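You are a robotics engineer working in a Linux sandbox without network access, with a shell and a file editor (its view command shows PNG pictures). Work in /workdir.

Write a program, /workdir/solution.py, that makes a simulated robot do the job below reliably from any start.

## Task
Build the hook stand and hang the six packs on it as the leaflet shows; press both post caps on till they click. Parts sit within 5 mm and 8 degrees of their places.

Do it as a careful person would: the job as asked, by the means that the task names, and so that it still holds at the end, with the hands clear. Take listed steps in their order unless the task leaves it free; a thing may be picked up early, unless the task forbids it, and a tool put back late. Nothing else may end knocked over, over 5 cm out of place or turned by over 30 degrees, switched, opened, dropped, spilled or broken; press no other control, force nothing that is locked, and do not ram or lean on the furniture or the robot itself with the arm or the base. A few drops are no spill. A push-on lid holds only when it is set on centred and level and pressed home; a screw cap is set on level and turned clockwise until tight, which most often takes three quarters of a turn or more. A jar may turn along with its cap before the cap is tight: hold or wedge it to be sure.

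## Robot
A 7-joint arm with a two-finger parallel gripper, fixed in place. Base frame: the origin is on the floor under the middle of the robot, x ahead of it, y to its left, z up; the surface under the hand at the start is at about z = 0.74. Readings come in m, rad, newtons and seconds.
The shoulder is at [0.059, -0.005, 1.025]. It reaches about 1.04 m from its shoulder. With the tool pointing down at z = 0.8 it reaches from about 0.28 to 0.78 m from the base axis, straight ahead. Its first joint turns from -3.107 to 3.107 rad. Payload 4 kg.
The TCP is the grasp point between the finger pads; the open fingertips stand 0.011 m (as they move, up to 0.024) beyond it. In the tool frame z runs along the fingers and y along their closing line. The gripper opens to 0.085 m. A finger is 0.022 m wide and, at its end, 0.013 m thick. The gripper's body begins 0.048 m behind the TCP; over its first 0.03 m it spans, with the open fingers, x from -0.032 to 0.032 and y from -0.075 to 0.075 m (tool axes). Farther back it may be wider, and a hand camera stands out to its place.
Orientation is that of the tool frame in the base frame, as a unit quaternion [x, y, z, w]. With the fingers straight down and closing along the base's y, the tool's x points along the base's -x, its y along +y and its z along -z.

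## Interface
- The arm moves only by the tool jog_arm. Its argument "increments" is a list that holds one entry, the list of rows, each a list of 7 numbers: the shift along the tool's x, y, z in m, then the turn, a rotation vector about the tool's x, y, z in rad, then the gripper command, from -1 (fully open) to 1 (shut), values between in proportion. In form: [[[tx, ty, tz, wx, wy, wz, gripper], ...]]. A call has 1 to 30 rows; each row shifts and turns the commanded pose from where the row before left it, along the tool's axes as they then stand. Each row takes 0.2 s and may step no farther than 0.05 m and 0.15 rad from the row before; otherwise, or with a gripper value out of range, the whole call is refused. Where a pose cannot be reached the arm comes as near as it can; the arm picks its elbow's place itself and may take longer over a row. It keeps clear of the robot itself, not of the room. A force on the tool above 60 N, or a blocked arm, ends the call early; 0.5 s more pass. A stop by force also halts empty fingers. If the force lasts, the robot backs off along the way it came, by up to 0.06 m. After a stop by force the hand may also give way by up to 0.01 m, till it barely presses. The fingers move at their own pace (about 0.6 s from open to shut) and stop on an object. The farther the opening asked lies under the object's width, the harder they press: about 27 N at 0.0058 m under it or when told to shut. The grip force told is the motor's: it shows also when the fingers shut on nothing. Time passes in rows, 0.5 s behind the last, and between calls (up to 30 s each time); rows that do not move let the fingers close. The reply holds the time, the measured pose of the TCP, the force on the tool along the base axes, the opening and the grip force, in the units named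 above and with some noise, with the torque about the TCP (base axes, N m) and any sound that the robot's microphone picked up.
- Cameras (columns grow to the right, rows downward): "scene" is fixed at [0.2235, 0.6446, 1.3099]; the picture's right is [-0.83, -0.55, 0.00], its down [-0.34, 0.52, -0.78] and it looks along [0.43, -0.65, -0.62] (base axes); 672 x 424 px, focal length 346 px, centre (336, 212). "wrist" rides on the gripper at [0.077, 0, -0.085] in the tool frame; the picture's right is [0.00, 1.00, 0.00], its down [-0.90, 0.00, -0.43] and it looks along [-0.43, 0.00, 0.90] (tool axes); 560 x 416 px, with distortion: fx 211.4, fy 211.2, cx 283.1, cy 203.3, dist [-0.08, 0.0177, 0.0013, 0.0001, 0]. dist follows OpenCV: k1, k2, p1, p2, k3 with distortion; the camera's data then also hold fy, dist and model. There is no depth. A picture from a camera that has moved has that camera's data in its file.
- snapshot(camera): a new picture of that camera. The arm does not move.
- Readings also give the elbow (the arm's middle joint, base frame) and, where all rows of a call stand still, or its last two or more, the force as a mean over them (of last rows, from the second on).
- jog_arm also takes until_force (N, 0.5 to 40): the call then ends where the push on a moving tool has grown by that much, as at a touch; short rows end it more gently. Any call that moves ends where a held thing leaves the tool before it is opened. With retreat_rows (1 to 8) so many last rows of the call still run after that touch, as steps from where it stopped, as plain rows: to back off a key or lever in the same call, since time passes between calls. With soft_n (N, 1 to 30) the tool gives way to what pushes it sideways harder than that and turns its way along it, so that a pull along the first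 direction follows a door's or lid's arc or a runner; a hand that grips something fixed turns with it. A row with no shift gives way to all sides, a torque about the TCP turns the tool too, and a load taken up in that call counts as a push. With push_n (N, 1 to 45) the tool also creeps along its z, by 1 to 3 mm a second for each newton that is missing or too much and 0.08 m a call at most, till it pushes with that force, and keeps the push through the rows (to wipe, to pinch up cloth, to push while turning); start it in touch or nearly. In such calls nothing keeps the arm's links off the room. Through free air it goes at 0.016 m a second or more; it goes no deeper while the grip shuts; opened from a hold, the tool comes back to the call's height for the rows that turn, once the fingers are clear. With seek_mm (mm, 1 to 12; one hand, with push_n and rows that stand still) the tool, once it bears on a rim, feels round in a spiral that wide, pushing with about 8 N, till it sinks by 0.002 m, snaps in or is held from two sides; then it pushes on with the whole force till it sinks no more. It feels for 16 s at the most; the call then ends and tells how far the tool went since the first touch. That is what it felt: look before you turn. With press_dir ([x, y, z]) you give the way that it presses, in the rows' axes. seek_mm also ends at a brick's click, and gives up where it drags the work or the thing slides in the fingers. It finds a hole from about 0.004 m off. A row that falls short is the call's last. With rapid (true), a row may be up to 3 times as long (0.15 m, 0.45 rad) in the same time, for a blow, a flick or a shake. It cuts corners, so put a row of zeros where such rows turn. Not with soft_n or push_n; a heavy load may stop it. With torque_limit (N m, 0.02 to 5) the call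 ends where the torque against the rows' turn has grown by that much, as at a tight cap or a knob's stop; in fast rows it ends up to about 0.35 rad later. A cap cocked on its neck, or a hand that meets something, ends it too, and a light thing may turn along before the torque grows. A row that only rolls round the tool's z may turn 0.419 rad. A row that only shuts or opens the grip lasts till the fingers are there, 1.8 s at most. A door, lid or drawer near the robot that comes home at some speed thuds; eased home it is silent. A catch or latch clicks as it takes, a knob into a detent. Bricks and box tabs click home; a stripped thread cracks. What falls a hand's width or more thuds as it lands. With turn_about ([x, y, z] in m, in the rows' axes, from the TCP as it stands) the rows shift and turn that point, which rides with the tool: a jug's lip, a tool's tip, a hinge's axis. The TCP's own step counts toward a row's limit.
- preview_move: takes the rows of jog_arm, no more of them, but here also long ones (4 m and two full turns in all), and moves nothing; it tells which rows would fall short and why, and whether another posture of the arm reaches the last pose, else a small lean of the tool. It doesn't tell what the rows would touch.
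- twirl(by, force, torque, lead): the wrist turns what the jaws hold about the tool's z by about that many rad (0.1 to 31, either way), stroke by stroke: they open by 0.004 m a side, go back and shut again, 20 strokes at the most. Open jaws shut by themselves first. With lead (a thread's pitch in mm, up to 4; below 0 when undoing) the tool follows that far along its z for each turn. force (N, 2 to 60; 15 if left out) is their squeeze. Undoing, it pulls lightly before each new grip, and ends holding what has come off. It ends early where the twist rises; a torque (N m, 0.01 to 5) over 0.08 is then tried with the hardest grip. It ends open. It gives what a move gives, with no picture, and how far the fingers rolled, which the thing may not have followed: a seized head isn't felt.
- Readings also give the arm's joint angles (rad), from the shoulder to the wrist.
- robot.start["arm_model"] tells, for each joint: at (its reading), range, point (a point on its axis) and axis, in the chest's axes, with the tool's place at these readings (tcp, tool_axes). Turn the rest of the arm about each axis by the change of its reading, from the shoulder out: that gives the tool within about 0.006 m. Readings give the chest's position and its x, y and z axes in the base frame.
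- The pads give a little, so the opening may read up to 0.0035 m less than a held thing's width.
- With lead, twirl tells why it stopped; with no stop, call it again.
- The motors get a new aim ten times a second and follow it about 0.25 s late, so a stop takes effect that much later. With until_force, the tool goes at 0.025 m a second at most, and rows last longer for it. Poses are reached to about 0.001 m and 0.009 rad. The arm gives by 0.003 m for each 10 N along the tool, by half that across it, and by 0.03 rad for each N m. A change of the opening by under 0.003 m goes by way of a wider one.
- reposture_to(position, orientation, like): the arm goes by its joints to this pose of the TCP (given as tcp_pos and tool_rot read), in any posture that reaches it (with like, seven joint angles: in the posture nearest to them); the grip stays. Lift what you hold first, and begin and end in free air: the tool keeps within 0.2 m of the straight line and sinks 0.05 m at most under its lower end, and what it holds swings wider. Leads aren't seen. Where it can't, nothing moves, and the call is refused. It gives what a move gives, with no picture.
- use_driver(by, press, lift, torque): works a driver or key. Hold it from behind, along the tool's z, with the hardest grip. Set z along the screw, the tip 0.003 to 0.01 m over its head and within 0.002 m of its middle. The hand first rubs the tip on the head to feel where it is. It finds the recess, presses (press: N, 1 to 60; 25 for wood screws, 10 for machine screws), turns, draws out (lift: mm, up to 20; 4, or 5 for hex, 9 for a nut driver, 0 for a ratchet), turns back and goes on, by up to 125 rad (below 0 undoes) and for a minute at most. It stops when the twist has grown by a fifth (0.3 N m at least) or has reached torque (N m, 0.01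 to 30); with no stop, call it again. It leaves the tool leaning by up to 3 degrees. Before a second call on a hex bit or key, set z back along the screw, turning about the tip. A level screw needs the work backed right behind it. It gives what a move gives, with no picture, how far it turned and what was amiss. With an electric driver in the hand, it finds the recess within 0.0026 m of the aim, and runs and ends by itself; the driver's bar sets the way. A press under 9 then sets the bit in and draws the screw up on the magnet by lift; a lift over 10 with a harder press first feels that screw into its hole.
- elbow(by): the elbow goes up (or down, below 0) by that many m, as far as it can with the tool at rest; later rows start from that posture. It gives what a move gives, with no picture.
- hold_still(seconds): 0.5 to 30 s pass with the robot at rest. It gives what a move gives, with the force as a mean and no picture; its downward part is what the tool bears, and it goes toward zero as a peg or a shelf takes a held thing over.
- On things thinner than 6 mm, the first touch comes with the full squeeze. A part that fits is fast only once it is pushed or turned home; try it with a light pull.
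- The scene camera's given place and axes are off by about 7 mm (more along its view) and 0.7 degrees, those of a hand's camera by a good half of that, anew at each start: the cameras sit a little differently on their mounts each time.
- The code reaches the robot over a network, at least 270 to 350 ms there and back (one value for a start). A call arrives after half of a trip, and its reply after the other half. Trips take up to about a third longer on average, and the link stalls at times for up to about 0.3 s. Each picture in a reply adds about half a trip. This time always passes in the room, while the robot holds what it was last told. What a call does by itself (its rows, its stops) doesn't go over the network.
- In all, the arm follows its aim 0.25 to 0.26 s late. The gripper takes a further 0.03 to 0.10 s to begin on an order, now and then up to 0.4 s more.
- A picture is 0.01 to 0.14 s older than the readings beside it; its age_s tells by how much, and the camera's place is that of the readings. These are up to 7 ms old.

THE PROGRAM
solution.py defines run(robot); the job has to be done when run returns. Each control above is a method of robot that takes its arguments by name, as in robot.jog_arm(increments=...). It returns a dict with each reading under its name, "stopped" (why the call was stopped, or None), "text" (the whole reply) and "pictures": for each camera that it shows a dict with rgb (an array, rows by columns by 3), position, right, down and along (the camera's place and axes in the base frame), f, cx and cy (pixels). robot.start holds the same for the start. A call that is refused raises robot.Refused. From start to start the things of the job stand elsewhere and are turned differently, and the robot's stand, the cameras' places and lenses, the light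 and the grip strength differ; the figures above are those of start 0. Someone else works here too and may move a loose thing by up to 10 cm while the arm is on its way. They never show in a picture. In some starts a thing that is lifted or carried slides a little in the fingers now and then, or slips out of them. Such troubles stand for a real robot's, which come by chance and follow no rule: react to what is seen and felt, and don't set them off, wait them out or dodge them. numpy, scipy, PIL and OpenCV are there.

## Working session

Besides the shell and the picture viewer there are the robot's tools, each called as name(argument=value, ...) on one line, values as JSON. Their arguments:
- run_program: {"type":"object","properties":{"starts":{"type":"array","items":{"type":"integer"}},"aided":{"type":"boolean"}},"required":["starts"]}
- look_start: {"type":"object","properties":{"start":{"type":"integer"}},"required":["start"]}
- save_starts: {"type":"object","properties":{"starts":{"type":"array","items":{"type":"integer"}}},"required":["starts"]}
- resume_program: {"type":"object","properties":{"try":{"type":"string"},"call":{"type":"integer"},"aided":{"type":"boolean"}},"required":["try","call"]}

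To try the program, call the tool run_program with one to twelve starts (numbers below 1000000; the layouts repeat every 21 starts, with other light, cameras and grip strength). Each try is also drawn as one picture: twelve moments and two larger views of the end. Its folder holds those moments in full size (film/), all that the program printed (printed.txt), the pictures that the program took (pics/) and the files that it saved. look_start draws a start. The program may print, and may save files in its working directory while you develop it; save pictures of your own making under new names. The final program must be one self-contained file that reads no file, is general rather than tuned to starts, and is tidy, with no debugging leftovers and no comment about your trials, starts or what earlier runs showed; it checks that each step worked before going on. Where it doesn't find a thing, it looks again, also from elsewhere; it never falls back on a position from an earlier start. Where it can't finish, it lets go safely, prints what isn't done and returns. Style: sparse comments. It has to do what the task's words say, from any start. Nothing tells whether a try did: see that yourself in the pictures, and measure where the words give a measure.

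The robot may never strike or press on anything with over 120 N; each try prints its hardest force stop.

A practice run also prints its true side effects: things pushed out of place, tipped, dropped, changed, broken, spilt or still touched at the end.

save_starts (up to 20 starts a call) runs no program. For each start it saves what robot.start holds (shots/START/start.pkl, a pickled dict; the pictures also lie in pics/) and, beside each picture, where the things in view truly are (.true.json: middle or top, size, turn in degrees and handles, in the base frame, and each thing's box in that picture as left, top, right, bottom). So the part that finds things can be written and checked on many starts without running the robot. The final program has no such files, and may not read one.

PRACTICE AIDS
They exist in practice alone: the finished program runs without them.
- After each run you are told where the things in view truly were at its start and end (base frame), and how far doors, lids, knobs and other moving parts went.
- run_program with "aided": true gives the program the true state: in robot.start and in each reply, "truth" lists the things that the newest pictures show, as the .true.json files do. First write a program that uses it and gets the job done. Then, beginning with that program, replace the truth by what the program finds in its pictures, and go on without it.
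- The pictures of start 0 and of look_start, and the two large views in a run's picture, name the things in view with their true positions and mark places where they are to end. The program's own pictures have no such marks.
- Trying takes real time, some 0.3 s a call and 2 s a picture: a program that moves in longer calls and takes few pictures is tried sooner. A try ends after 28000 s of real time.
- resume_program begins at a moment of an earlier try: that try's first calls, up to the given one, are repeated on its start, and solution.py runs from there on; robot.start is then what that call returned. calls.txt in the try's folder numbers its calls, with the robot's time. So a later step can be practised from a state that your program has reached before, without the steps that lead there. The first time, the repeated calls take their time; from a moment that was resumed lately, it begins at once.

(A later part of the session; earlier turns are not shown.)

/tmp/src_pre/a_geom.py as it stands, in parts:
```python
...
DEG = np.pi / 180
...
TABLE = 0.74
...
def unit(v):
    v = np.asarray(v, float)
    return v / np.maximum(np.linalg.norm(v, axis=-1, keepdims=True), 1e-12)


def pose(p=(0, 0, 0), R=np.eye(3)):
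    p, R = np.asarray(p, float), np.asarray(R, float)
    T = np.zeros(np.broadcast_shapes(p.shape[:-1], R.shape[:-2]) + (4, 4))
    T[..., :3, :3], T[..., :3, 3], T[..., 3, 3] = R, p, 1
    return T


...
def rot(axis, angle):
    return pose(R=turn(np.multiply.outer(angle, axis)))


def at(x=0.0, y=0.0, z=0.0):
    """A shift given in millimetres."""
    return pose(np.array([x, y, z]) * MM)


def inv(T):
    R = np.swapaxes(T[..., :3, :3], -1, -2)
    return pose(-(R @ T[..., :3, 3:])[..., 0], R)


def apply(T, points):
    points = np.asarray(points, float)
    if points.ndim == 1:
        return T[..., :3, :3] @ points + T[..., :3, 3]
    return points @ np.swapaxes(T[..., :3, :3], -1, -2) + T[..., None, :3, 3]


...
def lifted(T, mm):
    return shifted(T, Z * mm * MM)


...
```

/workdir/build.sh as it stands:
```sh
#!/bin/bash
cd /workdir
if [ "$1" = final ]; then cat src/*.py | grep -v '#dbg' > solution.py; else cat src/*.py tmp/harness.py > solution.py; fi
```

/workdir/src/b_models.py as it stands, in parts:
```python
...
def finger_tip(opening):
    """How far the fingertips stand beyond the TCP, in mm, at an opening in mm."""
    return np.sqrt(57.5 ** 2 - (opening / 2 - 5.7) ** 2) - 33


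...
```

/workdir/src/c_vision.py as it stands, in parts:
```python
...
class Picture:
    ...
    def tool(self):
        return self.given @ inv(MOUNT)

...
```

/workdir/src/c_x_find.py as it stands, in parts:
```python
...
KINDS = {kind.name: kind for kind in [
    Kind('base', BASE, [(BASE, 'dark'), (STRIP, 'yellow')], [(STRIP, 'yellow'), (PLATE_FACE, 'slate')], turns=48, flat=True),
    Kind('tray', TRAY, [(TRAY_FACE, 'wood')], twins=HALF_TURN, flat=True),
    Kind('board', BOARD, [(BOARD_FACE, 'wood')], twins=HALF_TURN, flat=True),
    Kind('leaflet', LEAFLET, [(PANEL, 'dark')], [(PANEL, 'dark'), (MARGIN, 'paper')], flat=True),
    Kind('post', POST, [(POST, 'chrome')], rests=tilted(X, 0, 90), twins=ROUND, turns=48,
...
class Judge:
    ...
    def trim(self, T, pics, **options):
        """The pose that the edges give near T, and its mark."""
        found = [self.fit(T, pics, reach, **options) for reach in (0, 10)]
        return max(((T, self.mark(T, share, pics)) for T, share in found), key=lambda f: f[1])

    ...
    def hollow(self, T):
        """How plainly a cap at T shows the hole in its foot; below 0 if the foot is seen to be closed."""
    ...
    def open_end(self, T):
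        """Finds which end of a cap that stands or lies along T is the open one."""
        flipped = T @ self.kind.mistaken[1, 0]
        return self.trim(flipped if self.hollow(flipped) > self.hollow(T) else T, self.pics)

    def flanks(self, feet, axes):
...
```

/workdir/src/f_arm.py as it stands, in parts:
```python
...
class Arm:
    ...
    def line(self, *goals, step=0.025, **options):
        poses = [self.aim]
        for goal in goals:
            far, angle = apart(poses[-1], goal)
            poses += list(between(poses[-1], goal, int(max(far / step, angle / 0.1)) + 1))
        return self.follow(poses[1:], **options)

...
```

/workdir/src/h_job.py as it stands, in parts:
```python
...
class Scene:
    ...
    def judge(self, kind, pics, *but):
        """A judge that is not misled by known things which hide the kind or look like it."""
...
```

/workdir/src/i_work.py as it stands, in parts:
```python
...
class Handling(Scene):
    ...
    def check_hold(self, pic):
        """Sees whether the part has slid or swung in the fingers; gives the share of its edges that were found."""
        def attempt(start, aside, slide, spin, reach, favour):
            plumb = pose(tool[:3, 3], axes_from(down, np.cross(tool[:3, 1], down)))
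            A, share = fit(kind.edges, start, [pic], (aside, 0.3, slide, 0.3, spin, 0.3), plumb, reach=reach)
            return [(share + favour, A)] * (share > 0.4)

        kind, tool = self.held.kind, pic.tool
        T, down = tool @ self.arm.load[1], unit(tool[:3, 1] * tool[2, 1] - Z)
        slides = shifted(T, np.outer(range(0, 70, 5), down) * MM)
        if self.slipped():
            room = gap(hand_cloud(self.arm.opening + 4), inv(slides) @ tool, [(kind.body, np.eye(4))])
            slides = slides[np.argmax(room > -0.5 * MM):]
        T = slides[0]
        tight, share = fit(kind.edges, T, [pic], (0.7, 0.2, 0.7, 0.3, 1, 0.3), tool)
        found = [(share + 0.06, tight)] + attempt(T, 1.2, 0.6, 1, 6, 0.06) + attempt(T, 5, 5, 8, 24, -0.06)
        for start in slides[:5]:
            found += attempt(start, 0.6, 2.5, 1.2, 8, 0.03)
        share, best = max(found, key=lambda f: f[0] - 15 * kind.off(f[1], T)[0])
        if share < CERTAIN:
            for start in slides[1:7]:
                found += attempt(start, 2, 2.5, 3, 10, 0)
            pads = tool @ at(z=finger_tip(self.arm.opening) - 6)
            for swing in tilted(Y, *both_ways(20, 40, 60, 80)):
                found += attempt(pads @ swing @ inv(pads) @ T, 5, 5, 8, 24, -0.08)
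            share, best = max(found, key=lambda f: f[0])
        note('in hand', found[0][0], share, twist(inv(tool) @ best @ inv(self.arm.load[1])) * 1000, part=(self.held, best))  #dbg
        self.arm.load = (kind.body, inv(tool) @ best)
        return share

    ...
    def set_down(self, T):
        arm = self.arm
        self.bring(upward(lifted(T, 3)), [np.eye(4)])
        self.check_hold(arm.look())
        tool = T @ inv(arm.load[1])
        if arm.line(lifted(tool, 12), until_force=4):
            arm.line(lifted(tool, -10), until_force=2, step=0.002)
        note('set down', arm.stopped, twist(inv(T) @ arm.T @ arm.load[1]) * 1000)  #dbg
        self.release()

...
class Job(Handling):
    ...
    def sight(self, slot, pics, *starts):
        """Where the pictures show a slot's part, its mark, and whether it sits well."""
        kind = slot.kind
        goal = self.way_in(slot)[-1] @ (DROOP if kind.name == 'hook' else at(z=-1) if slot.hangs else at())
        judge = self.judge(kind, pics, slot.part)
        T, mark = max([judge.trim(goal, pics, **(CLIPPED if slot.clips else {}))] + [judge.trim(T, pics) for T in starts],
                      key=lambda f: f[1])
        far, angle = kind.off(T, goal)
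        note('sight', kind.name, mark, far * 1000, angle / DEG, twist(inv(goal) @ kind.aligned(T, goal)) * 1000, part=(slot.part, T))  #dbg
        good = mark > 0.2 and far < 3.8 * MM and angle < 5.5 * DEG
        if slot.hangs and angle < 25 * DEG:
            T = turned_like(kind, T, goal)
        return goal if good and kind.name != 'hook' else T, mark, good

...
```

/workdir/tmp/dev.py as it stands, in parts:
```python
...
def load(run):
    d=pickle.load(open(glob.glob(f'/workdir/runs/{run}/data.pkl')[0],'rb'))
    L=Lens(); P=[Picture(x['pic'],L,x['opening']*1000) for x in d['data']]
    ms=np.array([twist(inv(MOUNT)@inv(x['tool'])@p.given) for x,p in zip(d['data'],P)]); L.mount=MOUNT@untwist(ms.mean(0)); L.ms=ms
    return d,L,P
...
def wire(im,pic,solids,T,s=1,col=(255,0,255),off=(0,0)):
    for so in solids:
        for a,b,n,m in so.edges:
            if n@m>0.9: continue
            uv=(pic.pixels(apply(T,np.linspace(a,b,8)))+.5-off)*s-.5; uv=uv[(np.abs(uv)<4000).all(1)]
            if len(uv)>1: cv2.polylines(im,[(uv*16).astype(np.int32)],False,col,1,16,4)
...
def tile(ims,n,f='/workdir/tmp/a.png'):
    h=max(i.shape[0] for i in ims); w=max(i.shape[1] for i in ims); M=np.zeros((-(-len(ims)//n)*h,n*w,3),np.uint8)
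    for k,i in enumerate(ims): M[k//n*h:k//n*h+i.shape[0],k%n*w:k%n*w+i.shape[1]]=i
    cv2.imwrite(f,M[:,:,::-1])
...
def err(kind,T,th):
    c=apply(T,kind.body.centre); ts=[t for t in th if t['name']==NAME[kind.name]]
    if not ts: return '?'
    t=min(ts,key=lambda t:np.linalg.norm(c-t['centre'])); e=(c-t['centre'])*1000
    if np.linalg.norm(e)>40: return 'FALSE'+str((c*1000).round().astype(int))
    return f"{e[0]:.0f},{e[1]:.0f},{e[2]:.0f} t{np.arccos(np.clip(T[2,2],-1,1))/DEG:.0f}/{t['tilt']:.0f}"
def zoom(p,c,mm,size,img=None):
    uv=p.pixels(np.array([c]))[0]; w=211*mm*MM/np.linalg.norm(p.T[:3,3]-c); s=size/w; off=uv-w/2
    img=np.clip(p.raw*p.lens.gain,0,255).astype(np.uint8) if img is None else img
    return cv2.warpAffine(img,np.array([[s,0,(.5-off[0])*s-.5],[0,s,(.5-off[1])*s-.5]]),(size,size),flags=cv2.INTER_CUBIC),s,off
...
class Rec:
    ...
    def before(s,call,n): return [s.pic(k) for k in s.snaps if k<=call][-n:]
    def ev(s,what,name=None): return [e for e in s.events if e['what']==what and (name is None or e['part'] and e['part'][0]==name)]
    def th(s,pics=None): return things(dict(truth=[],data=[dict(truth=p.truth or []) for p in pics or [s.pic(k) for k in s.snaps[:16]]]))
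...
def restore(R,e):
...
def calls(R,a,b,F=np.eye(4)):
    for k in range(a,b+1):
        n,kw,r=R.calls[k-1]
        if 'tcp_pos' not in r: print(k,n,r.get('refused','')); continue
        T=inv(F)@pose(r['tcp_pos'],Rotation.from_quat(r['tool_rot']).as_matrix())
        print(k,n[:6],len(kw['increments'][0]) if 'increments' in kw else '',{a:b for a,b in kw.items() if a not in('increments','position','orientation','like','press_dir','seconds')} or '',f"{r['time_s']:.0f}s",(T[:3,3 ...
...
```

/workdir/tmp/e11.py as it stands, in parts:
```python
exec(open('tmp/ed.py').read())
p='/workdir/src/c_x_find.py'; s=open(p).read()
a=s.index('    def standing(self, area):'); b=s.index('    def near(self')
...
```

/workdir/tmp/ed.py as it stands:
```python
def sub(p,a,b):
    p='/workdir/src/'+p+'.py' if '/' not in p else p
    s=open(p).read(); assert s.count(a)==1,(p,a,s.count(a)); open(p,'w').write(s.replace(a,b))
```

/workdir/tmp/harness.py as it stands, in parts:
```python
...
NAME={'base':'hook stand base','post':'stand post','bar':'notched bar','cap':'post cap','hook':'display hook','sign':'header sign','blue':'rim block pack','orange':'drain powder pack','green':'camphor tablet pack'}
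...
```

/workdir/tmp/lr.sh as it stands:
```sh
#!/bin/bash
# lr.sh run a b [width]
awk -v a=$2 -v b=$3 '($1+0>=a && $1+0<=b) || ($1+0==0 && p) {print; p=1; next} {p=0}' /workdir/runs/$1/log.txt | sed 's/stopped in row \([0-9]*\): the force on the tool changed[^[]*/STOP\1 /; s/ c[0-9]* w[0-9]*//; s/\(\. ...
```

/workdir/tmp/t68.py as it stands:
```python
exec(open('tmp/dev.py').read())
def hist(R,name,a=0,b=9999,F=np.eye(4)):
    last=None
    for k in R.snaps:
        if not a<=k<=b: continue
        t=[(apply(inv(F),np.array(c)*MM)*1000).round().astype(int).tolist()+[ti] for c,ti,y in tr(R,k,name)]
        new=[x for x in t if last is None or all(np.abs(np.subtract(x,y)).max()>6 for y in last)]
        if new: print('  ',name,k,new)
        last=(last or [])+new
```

View /workdir/tmp/a.png

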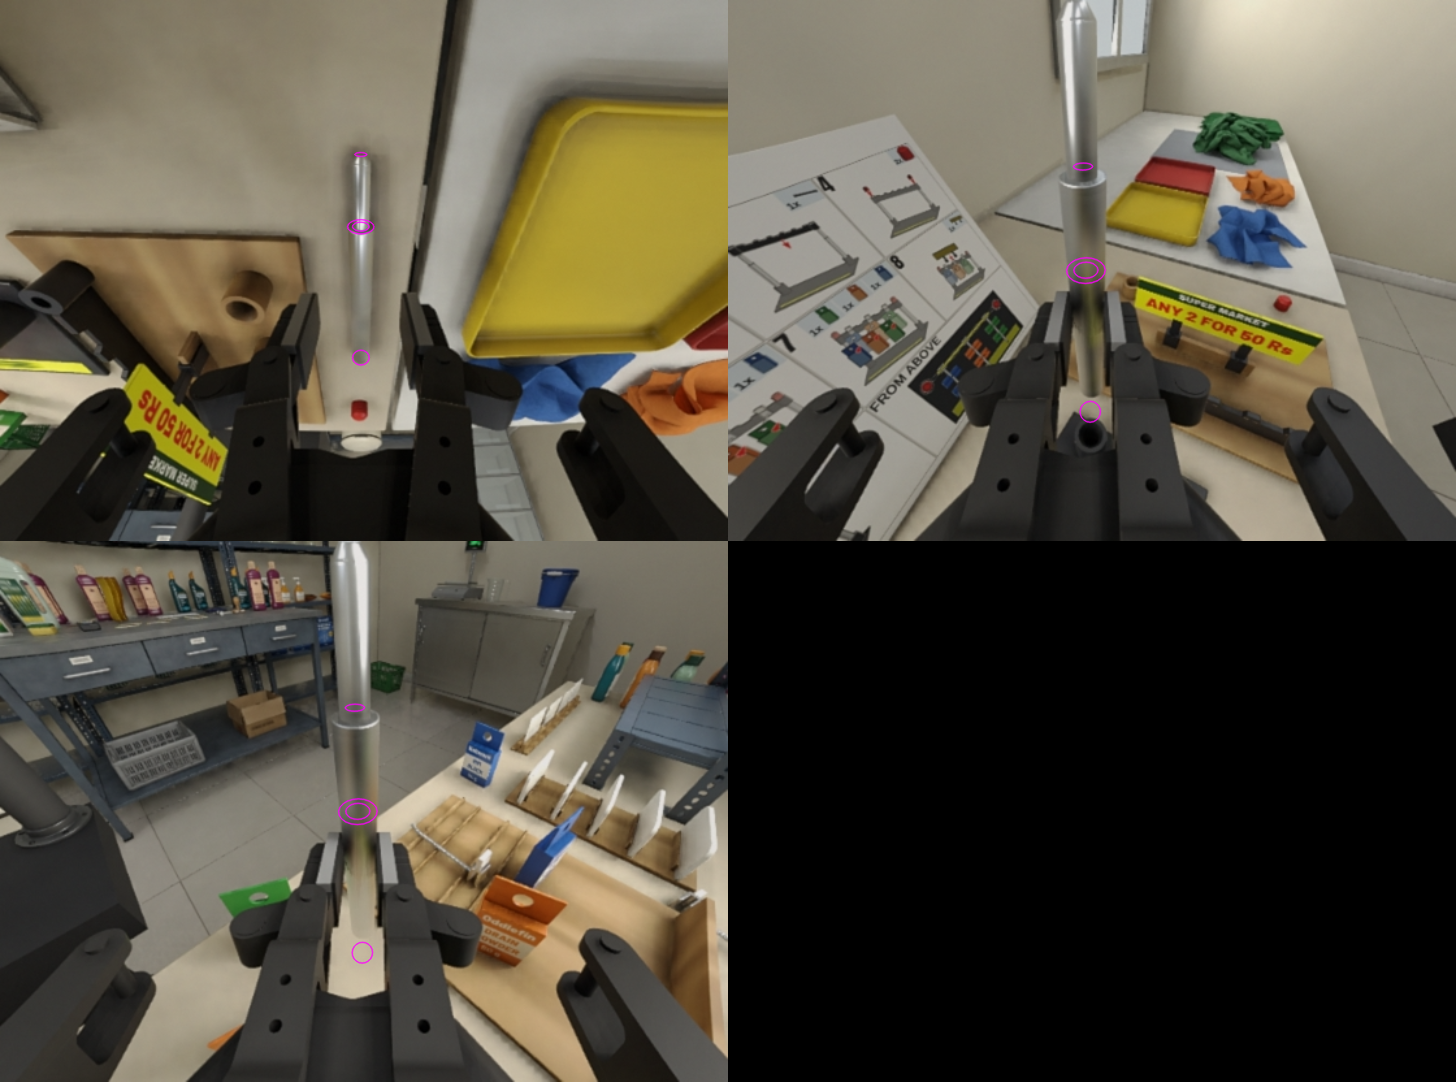

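```bash
cd /workdir && export OMP_NUM_THREADS=1 OPENBLAS_NUM_THREADS=1; python3 - <<'E'
exec(open('tmp/ed.py').read())
sub('i_work','''            pads = tool @ at(z=finger_tip(self.arm.opening) - 6)
''','''            for start in (T @ kind.mistaken).reshape(-1, 4, 4) if kind.name == 'post' else ():
                found += attempt(start, 0.6, 2.5, 1.2, 0, -0.05)
            pads = tool @ at(z=finger_tip(self.arm.opening) - 6)
''')
sub('i_work','''arm.line(lifted(tool, -10), until_force=2, step=0.002)''','''arm.line(lifted(tool, -45), until_force=2, step=0.002)''')
sub('i_work','''        judge = self.judge(kind, pics, slot.part)
        T, mark = max([judge.trim(goal''','''        judge = self.judge(kind, pics, slot.part)
        starts += (goal @ kind.mistaken[-1, 0],) * (kind.name == 'post')
        T, mark = max([judge.trim(goal''')
E
./build.sh; cat > tmp/t106.py <<'E'
exec(open('tmp/t68.py').read())
# replays check_hold from the pose at the grip: t106 run:call ...
for a in sys.argv[1:]:
    run,c=a.split(':'); R=Rec(run); c=int(c); e=[e for e in R.events if e['what']=='in hand' and e['call']<=c][-1]; j=restore(R,e); j.grip=[x for x in open(f'runs/{run}/log.txt') if ' pick ' in x and int(x.split()[0])<=c][-1].split()[6]; j.grip=int(j.grip)
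    p=R.before(e['call'],1)[0]; t0=time.time(); s=j.check_hold(p); K=j.held.kind
    print(a,round(s,2),err(K,p.tool@j.arm.load[1],p.truth),round(time.time()-t0,1))
E
python3 tmp/t106.py 023_start166:{101,177,188} 023_start159:{226,235}; grep -h "in hand" runs/023*/log.txt runs/019*/log.txt | awk '$8<0.5' | cut -c1-140 | head -40
```

```text
023_start166:101 0.45 -4,0,-25 t111/96 1.2
023_start166:177 0.48 1,1,1 t1/1 1.5
023_start166:188 0.53 1,-0,1 t0/0 1.4
023_start159:226 0.6 FALSE[588 -49 982] 1.3
023_start159:235 0.51 -0,2,-32 t0/178 0.3
226 553s c76 w11 in hand 0.27 0.45 [-21.4 -0.0 21.7 0.1 35.7 -0.0]  <err 1.2,3.0,-32.7 t2/179>
254 621s c77 w13 in hand 0.48 0.49 [-0.3 0.0 -0.2 0.1 4.4 0.1]  <err -0.5,2.0,-31.5 t0/178>
293 590s c65 w12 in hand 0.48 0.48 [-0.2 0.0 14.8 0.1 -2.7 -0.2]  <err -0.2,-0.3,-4.5 t0/0>
511 1072s c103 w23 in hand 0.35 0.46 [-1.9 0.0 6.1 -0.1 -43.0 -0.1]  <err 3.1,-2.3,-3.5 t2/5>
333 724s c76 w15 in hand 0.44 0.44 [0.026 0.026 0.132 -0.584 0.767 -0.403]  <err -1.2,-0.6,1.0 t0/3>
662 1461s c131 w30 in hand 0.48 0.49 [0.386 -0.014 0.135 0.348 -0.194 -0.047]  <err -0.3,0.5,3.6 t0/0>
101 252s c47 w5 in hand 0.40 0.45 [-9.1 0.1 0.9 -0.1 367.1 0.4]  <err -3.9,0.5,-25.0 t111/96>
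177 428s c65 w9 in hand 0.29 0.29 [-0.077 0.008 0.002 -0.308 0.770 -0.653]  <err 0.7,0.5,-40.7 t0/1>
188 453s c66 w9 in hand 0.23 0.23 [-0.052 0.000 -0.006 -0.198 0.793 -0.705]  <err 1.0,-0.5,-40.0 t0/0>
309 710s c123 w16 in hand 0.24 0.49 [1.1 0.0 1.3 -0.0 24.1 -0.0]  <err 0.7,-0.1,2.9 t1/177>
608 1348s c183 w31 in hand 0.46 0.47 [0.6 0.0 0.3 -0.8 2.1 0.9]  <err 0.8,1.0,-2.3 t4/1>
445 954s c82 w23 in hand 0.41 0.44 [-0.3 0.0 0.7 -0.1 -15.9 0.4]  <err 0.5,-0.3,-0.5 t1/0>
528 1129s c95 w26 in hand 0.25 0.47 [-1.5 0.0 4.2 -0.1 4.3 0.3]  <err 1.6,0.1,-2.1 t0/1>
614 1315s c107 w28 in hand 0.45 0.45 [-0.026 -0.002 0.114 0.170 1.346 -0.014]  <err 1.1,0.3,-0.0 t0/0>
656 1405s c112 w30 in hand 0.24 0.47 [-0.4 -0.0 3.9 0.1 -26.5 -0.2]  <err 0.7,-0.9,-2.0 t2/3>
404 891s c90 w22 in hand 0.46 0.48 [0.3 -0.1 -0.1 1.0 7.3 -2.7]  <err 0.0,-0.5,-6.6 t90/93>
703 1521s c127 w33 in hand 0.37 0.46 [-0.8 -0.0 -0.2 0.2 4.7 -0.1]  <err 0.0,-1.2,-0.1 t0/0>
1128 2652s c360 w49 in hand 0.34 0.34 [0.061 0.030 0.021 -0.972 1.091 0.079]  <err -2.3,-5.5,-3.0 t1/3>
1134 2662s c362 w49 in hand 0.29 0.29 [0.024 0.051 0.017 -1.071 0.428 0.159]  <err 3.4,-3.5,-3.2 t4/2>
```

```bash
cd /workdir && export OMP_NUM_THREADS=1 OPENBLAS_NUM_THREADS=1; cat >> tmp/t106.py <<'E'
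    if os.environ.get('V'):
        T=p.tool@j.arm.load[1]; print(tr(R,e['call'],K.name),T[:3,2].round(2)); im=cv2.resize(p.raw,None,fx=1.5,fy=1.5); wire(im,p,K.body.solids[:8],T,1.5); tile([im],1)
E
V=1 python3 tmp/t106.py 023_start159:226; tmp/lr.sh 023_start167 285 320 140;  grep -l "^309 710s" runs/023*/log.txt runs/019*/log.txt
```

```text
023_start159:226 0.6 FALSE[588 -49 982] 0.8
[([588.0, -50.0, 937.0], 179, 131.0), ([528.0, 199.0, 845.0], 0, -79.0)] [-0. -0.  1.]
286 669s pick cap 3 0.81 [0.2 1.1] [-0.1 0.1 0.0 1.6 -0.9 18.0]  <err 0.5,-1.1,0.0 t0/0>
289 675s grip None 22 21.70 23.90 [0.9 -0.5 0.1] [0.1 0.0 -0.3 -1.0 -2.6 -1.0] 
291 680s STAGED cap [200.0 -382.1 259.6] 
292 685s TROUBLE the part left the fingers None 
301 707s candidate cap 0.72 [0.6 0.0 0.7]  <err 0.3,-0.9,2.8 t9/180>
309 728s inspect cap 0.75 0.79 True  <err 0.9,-1.1,0.2 t177/180>
309 728s review 
309 728s site cap inf inf 
309 728s --- a post cap 
320 754s inspect cap 0.84 0.85 True  <err 0.8,-0.9,0.0 t88/90>
320 754s plan cap 4.84 35 False 36 0.24 
runs/023_start169/log.txt
```

View /workdir/tmp/a.png

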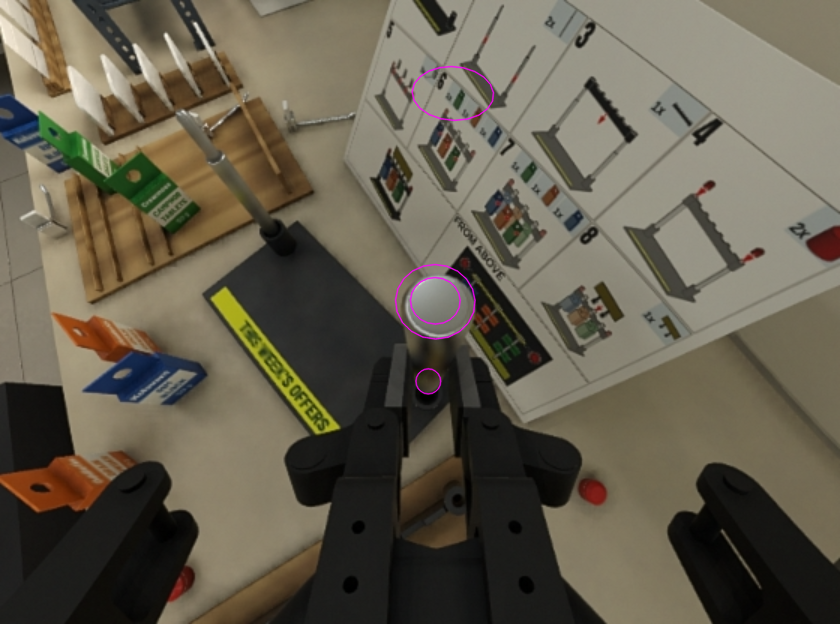

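```bash
cd /workdir && tmp/lr.sh 023_start169 220 440 130 | grep -v "neighbour\|site \|lean\|stand "; echo; tmp/lr.sh 023_start167 374 460 130 | grep -v "neighbour\|site \|lean\|stand "
```

```text
220 480s STAGED cap [-8.8 -416.9 267.7] 
221 485s TROUBLE the part left the fingers None 
229 497s candidate cap 0.59 [0.5 0.0 0.7]  <err 0.0,-0.0,0.2 t17/90>
240 518s inspect cap 0.57 0.80 True  <err -0.1,-0.5,-0.2 t87/90>
240 518s review 
253 542s inspect cap 0.84 0.82 True  <err 0.2,-0.5,-0.7 t89/90>
253 542s move cap False 
253 542s blocked cap inf None 
253 542s nudge cap 6.20 [-0.0 -0.0 0.0] 
261 596s nudged True [-47.0 -47.8 2.9] [0.4 1.2 -0.3] 
263 598s --- a post cap 
273 621s inspect cap 0.00 0.00 True  <err -23.5,16.0,7.3 t89/90>
280 633s candidate cap 0.70 [0.5 -0.0 0.7]  <err 0.1,-2.7,2.5 t25/90>
291 660s inspect cap 0.69 0.80 True  <err -0.2,-3.5,-0.2 t89/90>
291 660s plan cap 9.07 34 False 36 0.19 
297 679s pick cap 34 0.61 [0.4 34.1] [0.1 -0.0 0.0 -4.0 -7.4 8.3]  <err -0.2,-3.6,-0.2 t90/90>
300 684s grip None 22 21.40 42.00 [-0.3 0.8 1.8] [-0.6 0.0 -0.9 2.0 2.5 -1.9] 
309 710s in hand 0.24 0.49 [1.1 0.0 1.3 -0.0 24.1 -0.0]  <err 0.7,-0.1,2.9 t1/177>
311 715s !! jog_arm thud stopped in row 11: the held thing left the tool; the commanded pose is now the measured one 
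311 715s TROUBLE the part left the fingers stopped in row 11: the held thing left the tool; the commanded pose is now the measured
321 735s candidate cap 0.83 [0.6 0.0 0.7]  <err -0.1,-0.4,3.0 t4/180>
328 752s inspect cap 0.86 0.84 True  <err 0.2,-1.0,0.5 t177/180>
328 752s review 
328 752s --- a post cap 
336 774s inspect cap 0.75 0.80 True  <err 0.0,-0.9,0.6 t174/180>
336 774s plan cap 16.20 58 True 36 0.16 
341 787s pick cap 58 0.88 [0.6 49.1] [-0.0 0.1 0.3 19.2 -1.7 -4.6]  <err -0.0,-0.9,0.3 t175/180>
345 794s grip None 22 20.80 41.80 [0.5 -0.5 0.4] [-0.1 0.5 -0.4 2.7 0.3 0.1] 
352 810s in hand 0.84 0.85 [-0.0 0.0 -0.0 -0.1 -0.5 0.0]  <err 0.8,-0.5,1.0 t90/94>
354 815s set down STOP8 [-0.1 -1.0 0.4 3.2 1.2 -2.7] 
357 819s --- a post cap 
369 842s inspect cap 0.84 0.65 True  <err 0.7,-0.9,-0.0 t89/90>
369 842s plan cap 4.63 32 False 36 0.17 
374 857s pick cap 32 0.85 [0.4 4.1] [0.1 -0.2 0.2 -19.7 0.9 128.8]  <err 0.6,-1.1,0.0 t90/90>
379 865s grip None 22 21.60 41.70 [-0.3 0.3 -0.6] [0.1 0.7 0.6 3.9 -1.4 -0.7] 
383 882s !! reposture_to thud the held thing left the tool; the commanded pose is now the measured one 
383 882s TROUBLE the part left the fingers the held thing left the tool; the commanded pose is now the measured one 
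391 894s candidate cap 0.82 [0.5 0.1 0.7]  <err 0.4,-1.4,-0.4 t88/90>
403 917s inspect cap 0.86 0.82 True  <err 0.9,-1.5,-1.1 t88/90>
403 917s review 
416 946s inspect cap 0.85 0.80 True  <err 1.1,-1.6,-1.3 t89/90>
416 946s move cap False 
416 946s plan cap 13.94 53 True 72 0.00 
420 958s pick cap 53 0.88 [0.3 20.9] [0.2 0.1 0.2 20.6 5.2 9.4]  <err 1.3,-1.6,-1.5 t90/90>
425 966s grip None 22 20.90 41.80 [-0.1 1.4 1.4] [-0.4 -0.1 -1.3 -2.4 -0.9 -1.0] 
432 980s in hand 0.74 0.91 [-0.3 0.0 -0.5 -0.0 -1.0 -0.0]  <err 0.5,-1.4,-0.8 t90/90>
434 985s set down STOP9 [0.1 0.9 -0.2 2.8 -5.9 -0.3] 
437 990s --- a post cap 

376 871s sight cap 0.84 0.92 1.64 [-0.1 0.3 -0.9 19.4 21.0 0.2]  <err 1.5,-0.9,-0.3 t2/0>
376 871s --- a post cap 
384 901s inspect cap 0.72 0.86 True  <err 1.1,-1.0,0.2 t176/180>
384 901s blocked cap inf None 
384 901s nudge cap 6.18 [-0.0 -0.0 0.0] 
389 945s nudged False [-19.2 -47.3 0.4] [0.7 0.2 -0.2] 
391 948s --- a post cap 
401 971s inspect cap 0.73 0.81 True  <err 1.3,-1.3,0.9 t179/180>
401 971s plan cap 15.00 64 True 36 0.16 
406 989s pick cap 64 0.84 [0.9 22.2] [0.0 -0.1 0.7 16.6 -12.0 -7.0]  <err 1.3,-1.0,0.2 t179/180>
409 994s grip None 22 21.80 24.20 [1.0 -0.7 0.1] [-0.5 0.0 -0.1 -0.7 3.0 -1.0] 
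417 1010s in hand 0.68 0.72 [-0.7 0.0 0.4 -0.1 -1.5 0.0]  <err 0.5,-0.8,-0.3 t90/89>
419 1015s set down STOP8 [0.1 0.8 0.4 -2.3 -2.5 -3.7] 
422 1020s --- a post cap 
434 1051s inspect cap 0.78 0.77 True  <err 1.2,-1.0,0.0 t90/90>
434 1051s plan cap 4.04 28 False 36 0.25 
438 1058s pick cap 28 0.80 [0.4 12.9] [-0.1 0.1 -0.0 -8.8 30.0 -117.0]  <err 1.2,-0.8,-0.1 t90/90>
441 1064s grip None 22 20.90 24.10 [0.4 -0.8 -0.4] [-0.1 0.3 -0.3 -1.6 3.8 1.3] 
447 1081s in hand 0.22 0.65 [-0.3 0.0 -0.7 0.0 -18.3 0.0]  <err 0.7,-0.5,-0.3 t1/1>
```

```bash
cd /workdir && export OMP_NUM_THREADS=1 OPENBLAS_NUM_THREADS=1; cat > tmp/t107.py <<'E'
exec(open('tmp/t68.py').read())
ims=[]; K=KINDS['cap']
for a in sys.argv[1:]:
    run,c=a.split(':'); R=Rec(run); e=[e for e in R.ev('inspect','cap') if e['call']<=int(c)][-1]; j=restore(R,e); T=e['part'][1]; part=j.parts[e['part'][2]]
    pics=R.before(e['call'],3); J=j.judge(K,pics,part); F=T@K.mistaken[1,0]
    print(J.hollow(T),J.hollow(F),J.trim(T,pics)[1],J.trim(F,pics)[1],T[:3,2].round(2),[(unit(T[:3,3]-p.T[:3,3])@T[:3,2]).round(2) for p in pics])
    for p in pics+[R.before(e['call']+7,1)[0]]:
        im,s,off=zoom(p,apply(T,K.body.centre),70,400); wire(im,p,K.body.solids[:8],T,s,off=off); ims.append(im)
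tile(ims,4)
E
python3 tmp/t107.py 023_start169:291 023_start169:253
```

```text
0.0 -0.18380832213781068 0.7115959693193653 0.792205860635611 [-0.01 -1.    0.01] [np.float64(-0.52), np.float64(0.19), np.float64(0.2)]
0.0 -0.7316119910394502 0.8555695584685773 0.6824303511635937 [-0.96 -0.27  0.02] [np.float64(-0.66), np.float64(-0.01), np.float64(-0.66)]
```

View /workdir/tmp/a.png

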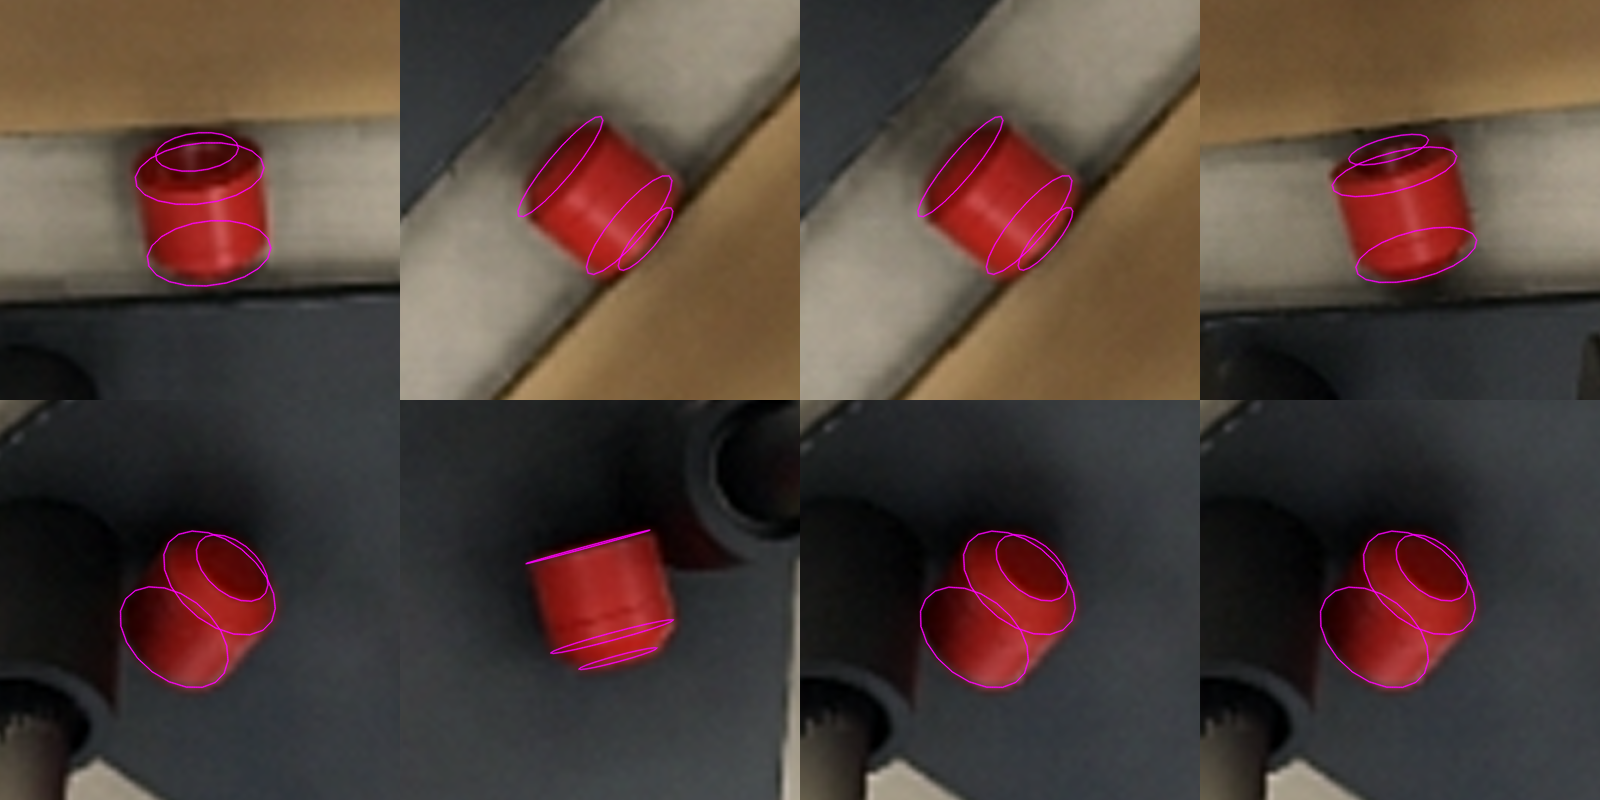

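```bash
cd /workdir && export OMP_NUM_THREADS=1 OPENBLAS_NUM_THREADS=1; cat > tmp/t108.py <<'E'
exec(open('tmp/t68.py').read())
import glob
K=KINDS['cap']; out=[]
for d in sorted(glob.glob('runs/01[89]_*')+glob.glob('runs/023_*')):
    R=Rec(d[5:])
    for e in R.ev('inspect','cap'):
        T=e['part'][1]
        if T[2,2]>.9 or e['part'][2] is None: continue
        j=restore(R,e); part=j.parts[e['part'][2]]; pics=R.before(e['call'],3 if abs(T[2,2])<.7 and '018' not in d else 2); J=j.judge(K,pics,part); F=T@K.mistaken[1,0]
        (A,a),(B,b)=J.trim(T,pics),J.trim(F,pics)
        if max(a,b)<.4: continue
        out.append((round(float(J.hollow(T)-J.hollow(F)),2),round(float(a-b),2),d[5:],e['call'],err(K,A,pics[-1].truth),err(K,B,pics[-1].truth)))
for o in sorted(out):
    if o[0]*o[1]<=0 or abs(o[0])<.15: print(o)
print(len(out),[o[:2] for o in sorted(out)])
E
python3 tmp/t108.py
```

```text
(0.0, 0.04, '018_start143', 545, '-0,-0,2 t72/90', '0,-0,2 t107/90')
(0.0, 0.13, '018_start143', 466, '-1,-1,1 t89/90', '-2,-1,1 t92/90')
(0.0, 0.13, '018_start143', 500, '-0,-1,1 t96/90', '-0,-2,1 t85/90')
(0.0, 0.13, '018_start143', 552, '-1,-0,0 t93/90', '0,1,0 t88/90')
(0.0, 0.19, '023_start169', 449, '-0,-0,-0 t89/90', '-0,1,0 t93/90')
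(0.0, 0.2, '023_start169', 369, '1,-1,0 t90/90', '1,1,0 t94/90')
(0.01, 0.2, '018_start126', 335, '-1,1,-0 t91/90', '1,1,0 t91/90')
(0.04, 0.16, '023_start161', 290, '1,0,-0 t90/90', '3,-0,0 t94/90')
(0.08, 0.14, '019_start158', 907, '-0,1,-0 t90/90', '1,3,0 t92/90')
(0.08, 0.17, '019_start158', 918, '-0,1,-0 t89/90', '1,3,0 t92/90')
(0.09, 0.18, '023_start161', 279, '1,-0,-0 t91/90', '3,-0,0 t94/90')
(0.1, 0.12, '023_start167', 320, '1,-1,-0 t89/90', '-2,-1,0 t90/90')
(0.12, 0.13, '023_start167', 434, '1,-1,0 t90/90', '3,-1,1 t93/90')
(0.18, -0.08, '023_start169', 291, '-0,-4,-0 t90/90', '-0,-2,0 t92/90')
(0.73, -0.13, '023_start167', 384, '1,-1,0 t179/180', '1,-1,3 t3/180')
(0.73, -0.08, '023_start167', 309, '1,-1,0 t178/180', '1,-1,3 t3/180')
(0.74, -0.13, '023_start169', 336, '0,-1,0 t179/180', '0,-1,3 t4/180')
(0.77, -0.11, '023_start167', 401, '1,-1,0 t178/180', '1,-1,3 t2/180')
(0.82, -0.11, '023_start169', 328, '0,-1,-0 t178/180', '0,-1,4 t2/180')
27 [(0.0, 0.04), (0.0, 0.13), (0.0, 0.13), (0.0, 0.13), (0.0, 0.19), (0.0, 0.2), (0.01, 0.2), (0.04, 0.16), (0.08, 0.14), (0.08, 0.17), (0.09, 0.18), (0.1, 0.12), (0.12, 0.13), (0.15, 0.17), (0.18, -0.08), (0.22, 0.14), (0.54, 0.11), (0.54, 0.17), (0.63, 0.18), (0.67, 0.25), (0.68, 0.11), (0.73, -0.13), (0.73, -0.08), (0.73, 0.17), (0.74, -0.13), (0.77, -0.11), (0.82, -0.11)]
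```

```bash
cd /workdir && export OMP_NUM_THREADS=1 OPENBLAS_NUM_THREADS=1; python3 - <<'E'
exec(open('tmp/ed.py').read())
sub('c_x_find','''        flipped = T @ self.kind.mistaken[1, 0]
        return self.trim(flipped if self.hollow(flipped) > self.hollow(T) else T, self.pics)
''','''        found = [(self.hollow(A), *self.trim(A, self.pics)) for A in T @ self.kind.mistaken[:, 0]]
        return max(found, key=lambda f: f[0] + 3 * f[2])[1:]
''')
E
./build.sh; for s in 160 161 163 164 165 166 167 168 169 170; do echo "== $s"; python3 - <<E
import re
L=open('runs/023_start$s/log.txt').read().split('\n')
for l in L:
    w=l.split()
    if len(w)<6: continue
    k=w[4]; bad=False
    if k=='inspect':
        m=max(float(x) for x in w[6:] if re.fullmatch(r'\d\.\d\d',x)); bad=m<.35
    if k=='sight': bad=float(w[6])<.3 or float(w[7])>3 or float(w[8])>4.5
    if k=='grip': bad=w[5]=='True'
    if k in('seek','stuck','press','no'): bad=True
    if k=='in' and w[5]!='hand': bad=w[5]!='0' or w[6]=='False'
    if k=='thread': bad=w[5]=='True'
    if k=='stand': bad=w[5]=='anew' or float(w[5])<.65
    if bad: print('  ',w[0],' '.join(w[4:])[:120])
E
done
```

```text
== 160
   210 in 0 False [-0.7 3.0 1.1 -13.0 -2.5 -0.4] [-0.7 -1.6 20.5] True
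   250 in 0 False [0.4 -1.8 2.6 9.5 -2.3 2.0] [-1.5 0.7 18.3] True
   751 inspect sign 0.00 0.05 0.00 0.05 True <err -10.8,189.9,39.9 t72/0>
   818 sight green 0.67 2.44 4.64 [6.0 2.0 0.5 20.6 -78.1 -6.5] <err -0.2,-3.7,-0.2 t5/2>
== 161
   225 in 0 False [0.3 -1.1 1.9 5.2 5.2 2.4] [-1.9 -1.0 18.0] True
   362 inspect hook 0.33 0.24 0.34 0.31 True <err 1.1,-0.2,0.1 t85/84>
   552 inspect hook 0.34 0.13 True <err 0.3,-0.6,0.6 t83/84>
   895 sight hook 0.11 0.97 0.79 [-0.6 0.1 -0.0 13.4 -2.7 -0.2] <err 0.6,0.3,0.1 t5/5>
   935 sight hook 0.29 1.44 0.94 [-1.0 0.0 -0.2 16.4 0.7 -0.0] <err -0.0,0.1,-0.3 t5/5>
== 163
   188 in 0 False [-0.5 -2.1 1.4 15.2 6.2 0.9] [-2.3 -0.4 20.2] True
   608 sight orange 0.74 3.22 1.10 [1.2 3.0 -2.0 17.4 1.2 8.1] <err 0.0,0.9,-1.1 t1/1>
   724 sight orange 0.81 3.09 0.83 [-0.1 3.4 -1.3 12.6 -3.6 6.2] <err -0.8,0.6,-0.9 t1/1>
== 164
   223 in 0 False [1.3 -1.7 1.6 5.2 16.4 -1.2] [0.3 -0.2 17.9] True
   528 sight green 0.67 3.77 1.08 [0.6 -2.5 -1.6 17.8 2.3 -5.6] <err 0.5,0.2,0.4 t1/1>
   632 sight green 0.67 4.02 1.19 [0.0 -2.5 -2.3 16.4 -2.0 -12.6] <err 2.0,0.0,-0.4 t1/1>
   656 sight green 0.78 3.93 0.95 [0.2 -3.1 -0.7 16.3 0.6 -2.9] <err 1.0,0.1,0.3 t1/1>
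   666 sight green 0.72 4.18 1.14 [0.3 -3.0 -1.6 18.5 -0.2 -7.1] <err 1.1,0.2,-0.4 t1/1>
   696 sight blue 0.60 3.17 2.11 [0.5 4.1 0.3 21.8 -29.0 6.2] <err 1.5,0.4,0.7 t2/2>
== 165
   224 in 0 False [0.6 -1.2 1.8 8.5 2.0 3.3] [-1.5 0.3 18.7] True
   337 in 4.00 True [-2.9 -0.5 -4.9 0.3 -0.3 -1.5] [0.800 0.100 0.900] False
   339 in -4.00 True [3.4 -0.0 -3.0 -0.1 -3.1 1.3] [0.9 -1.6 1.0] False
   341 in 8.00 True [-4.0 1.3 -11.0 3.7 -4.6 4.6] [-0.200 0.300 0.400] False
   343 in -8.00 True [10.6 0.1 -6.9 -0.8 1.4 -3.1] [0.100 0.000 1.000] False
   716 sight blue 0.56 3.34 2.30 [-0.4 3.8 -1.3 17.2 27.2 -24.1] <err -0.8,0.5,-0.3 t2/2>
   716 sight orange 0.75 3.06 1.63 [0.5 3.4 -1.5 20.0 12.2 16.1] <err -0.3,0.7,-1.4 t1/1>
   757 sight blue 0.38 3.50 1.51 [-0.1 3.6 -1.6 14.2 21.7 4.4] <err -0.3,0.5,-0.6 t1/2>
   868 sight blue 0.71 3.81 1.92 [0.0 4.4 -1.4 22.2 24.3 -6.4] <err -1.2,0.1,-0.9 t2/2>
   876 sight blue 0.61 3.56 1.62 [0.0 4.2 -1.3 19.5 16.0 -12.7] <err -1.1,0.5,-0.5 t1/2>
   988 sight sign 0.75 3.02 2.41 [0.5 -0.9 0.3 42.0 -0.3 0.7] <err -1.2,1.3,-0.0 t4/5>
== 166
   322 in 0 False [0.2 1.1 0.8 -9.2 -10.5 5.6] [-0.5 0.4 17.4] True
   359 in 0 False [0.8 -1.8 1.1 13.5 4.7 3.2] [0.3 0.3 20.4] True
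   716 sight blue 0.79 3.48 1.70 [-0.3 4.2 -1.9 26.1 12.7 -6.3] <err 0.7,0.4,-1.4 t2/1>
   755 sight orange 0.79 3.11 1.32 [-0.8 3.5 -1.9 22.9 1.3 3.0] <err 1.6,0.5,-1.1 t1/1>
   852 stand anew 0.91 [0.251 0.277 0.002 -0.004 0.003 -0.797]
   874 sight hook 0.00 0.73 0.49 [0.3 -0.6 0.5 2.9 3.0 -7.5] <err 0.8,0.2,0.2 t3/4>
== 167
   81 inspect post 0.19 0.00 0.18 0.25 True <err 45.7,2.0,-0.1 t90/90>
   155 inspect post 0.19 0.00 True <err -2.6,8.3,-0.1 t0/6>
   338 stand 0.00 0.00 [0.000 0.000 0.000 -0.000 0.000 -0.000]
   353 stand anew 0.89 [0.1 0.1 -0.0 -0.0 -0.0 -1.5]
   359 in 0 False [2.6 0.2 0.6 2.2 -27.2 8.1] [-0.8 1.3 19.6] True
   447 stand 0.00 0.00 [0.000 0.000 0.000 0.000 -0.000 -0.000]
   463 stand anew 0.88 [0.272 0.136 -0.000 -0.002 -0.008 -1.193]
   469 in 0 False [-3.9 -0.8 3.0 0.6 17.4 3.1] [-0.7 0.1 21.9] True
   753 sight hook 0.22 1.05 0.34 [-0.8 -0.5 -0.5 3.6 3.3 3.2] <err 0.7,-1.1,-0.4 t3/4>
   903 sight blue 0.27 1.64 2.29 [-0.4 1.8 1.2 33.1 -15.3 -16.4] <err 1.7,-0.7,1.5 t2/1>
== 168
   202 in 0 False [0.8 0.9 1.2 -5.4 4.9 1.5] [-2.1 -0.7 18.1] True
   449 sight hook 0.24 1.17 0.46 [-1.0 0.4 -0.3 7.6 -1.1 2.1] <err -0.5,-1.1,-0.7 t4/4>
   578 sight hook 0.12 1.42 0.66 [-1.0 0.3 -0.4 11.3 -2.3 -0.9] <err 0.2,-0.6,-0.9 t4/4>
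   689 sight orange 0.81 3.18 1.02 [-0.2 3.6 -1.4 15.0 9.5 0.5] <err 0.0,-1.0,-1.2 t1/1>
   752 sight green 0.79 3.31 1.57 [1.2 3.9 -1.3 19.1 -19.1 -4.3] <err -0.3,-1.5,-1.5 t2/2>
   819 sight hook 0.29 1.43 0.80 [-0.9 0.2 -0.4 13.8 -1.5 0.5] <err 0.1,-1.4,-0.4 t5/5>
== 169
   187 in 0 False [0.2 -1.5 1.8 6.2 3.7 3.8] [-1.7 -0.2 18.3] True
   273 inspect cap 0.00 0.00 True <err -23.5,16.0,7.3 t89/90>
== 170
   189 in 0 False [0.4 -0.8 1.9 9.7 2.4 0.8] [-1.5 -0.1 18.4] True
   229 in 0 False [-0.7 1.7 1.6 -8.3 -10.0 -3.0] [-2.3 -0.5 19.0] True
```

```bash
cd /workdir && export OMP_NUM_THREADS=1 OPENBLAS_NUM_THREADS=1; cat > tmp/t109.py <<'E'
exec(open('tmp/t68.py').read())
import glob
first=True
for d in sorted(glob.glob('runs/019_*')+glob.glob('runs/023_*')):
    R=Rec(d[5:]); th=R.calls[R.snaps[-1]-1][2]['truth']
    if first: print(th[0],th[5]); first=False
    b=[t for t in th if t['name']==NAME['base']]; sg=[t for t in th if t['name']==NAME['sign']]
    if not b or not sg or sg[0]['centre'][2]<.94 or len(th)<16: continue
    F=pose(np.r_[b[0]['centre'][:2],TABLE])@rot(Z,b[0]['yaw']*DEG); out=[]
    for n in ('bar','sign','hook','blue','orange','green'):
        for t in sorted([t for t in th if t['name']==NAME[n]],key=lambda t:apply(inv(F),np.array(t['centre']))[1]):
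            p=apply(inv(F),np.array(t['centre']))*1000; x=p[0]-round(p[0]/80)*80
            out.append(f"{n[0]}{x:+.0f},{p[1]:.0f}"+(f"/{t['tilt']:.0f}" if n in('sign','hook') else ''))
    print(d[-3:],' '.join(out))
E
python3 tmp/t109.py
```

```text
{'name': 'hook stand base', 'centre': [0.509, 0.039, 0.763], 'size': [0.3, 0.15, 0.046], 'yaw': 177.0, 'tilt': 0, 'foot_top_z': [0.74, 0.786]} {'name': 'rim block pack', 'centre': [0.591, 0.065, 0.863], 'size': [0.05, 0.02, 0.098], 'yaw': -2.0, 'tilt': 1, 'foot_top_z': [0.813, 0.912]}
147 b-1,35 s-2,33/4 h-0,-13/5 h-2,-13/5 h-1,-13/5 b-1,-30 b-1,4 o-2,-28 o-1,6 g-1,-28 g-1,5
150 b+0,36 s-0,34/3 h+1,-12/5 h+1,-11/5 h+1,-11/5 b+0,-27 b+0,6 o+1,-27 o+1,8 g+0,-25 g+1,6
151 b+0,34 s+0,31/5 h+1,-14/6 h+0,-14/6 h-1,-14/6 b+1,-29 b+1,4 o-1,-30 o-1,5 g+0,-29 g+0,4
154 b-0,35 s-1,33/4 h-1,-13/6 h-1,-12/6 h-0,-12/6 b-1,-26 b-0,7 o-2,-29 o-1,7 g-0,-28 g-1,6
156 b-1,36 s-1,33/5 h+0,-13/5 h-2,-12/5 h-2,-11/5 b-2,-26 b-1,6 o-2,-26 o-1,8 g-0,-29 g-0,4
157 b-1,35 s-0,33/3 h-0,-13/5 h-0,-13/5 h+0,-13/5 b+0,-27 b-1,6 o-0,-28 o-1,4 g+1,-28 g-0,5
159 b+0,36 s-1,32/5 h+1,-14/5 h+0,-12/5 h-0,-11/5 b+0,-29 b+1,4 o-0,-27 o-0,7 g+0,-27 g-1,6
160 b+0,36 s+0,32/5 h+0,-13/5 h+1,-12/6 h+2,-12/6 b+1,-28 b+1,5 o+1,-27 o+1,7 g+1,-27 g+1,6
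163 b+1,35 s+2,33/3 h+1,-13/5 h+0,-13/5 h+0,-12/5 b-0,-28 b-0,7 o-1,-29 o-0,8 g+0,-28 g+1,6
164 b-1,34 s-2,32/3 h+0,-14/6 h-2,-13/6 h-2,-13/6 b-2,-28 b-1,5 o-2,-30 o-2,5 g-1,-29 g-1,4
165 b-0,36 s+1,33/5 h-1,-12/5 h-1,-12/5 h-1,-12/5 b-0,-26 b-0,6 o-1,-27 o-0,8 g-1,-27 g-0,6
166 b-1,35 s-0,33/3 h-0,-13/5 h-1,-13/5 h-1,-12/5 b+1,-30 b-0,7 o-0,-28 o-1,7 g-2,-27 g-2,5
167 b-1,36 s-0,33/4 h-0,-12/5 h+1,-12/5 h-1,-11/5 b+1,-29 b-0,7 o-1,-25 o-1,9 g+1,-27 g-0,7
168 b-1,35 s-1,33/3 h-0,-14/6 h-1,-13/6 h-1,-12/6 b-1,-29 b-0,4 o-0,-29 o-1,7 g-1,-28 g-1,8
170 b+1,37 s+1,34/3 h-1,-12/5 h-0,-11/5 h+1,-11/5 b+0,-27 b+1,7 o+0,-26 o+0,8 g-0,-26 g-0,7
```

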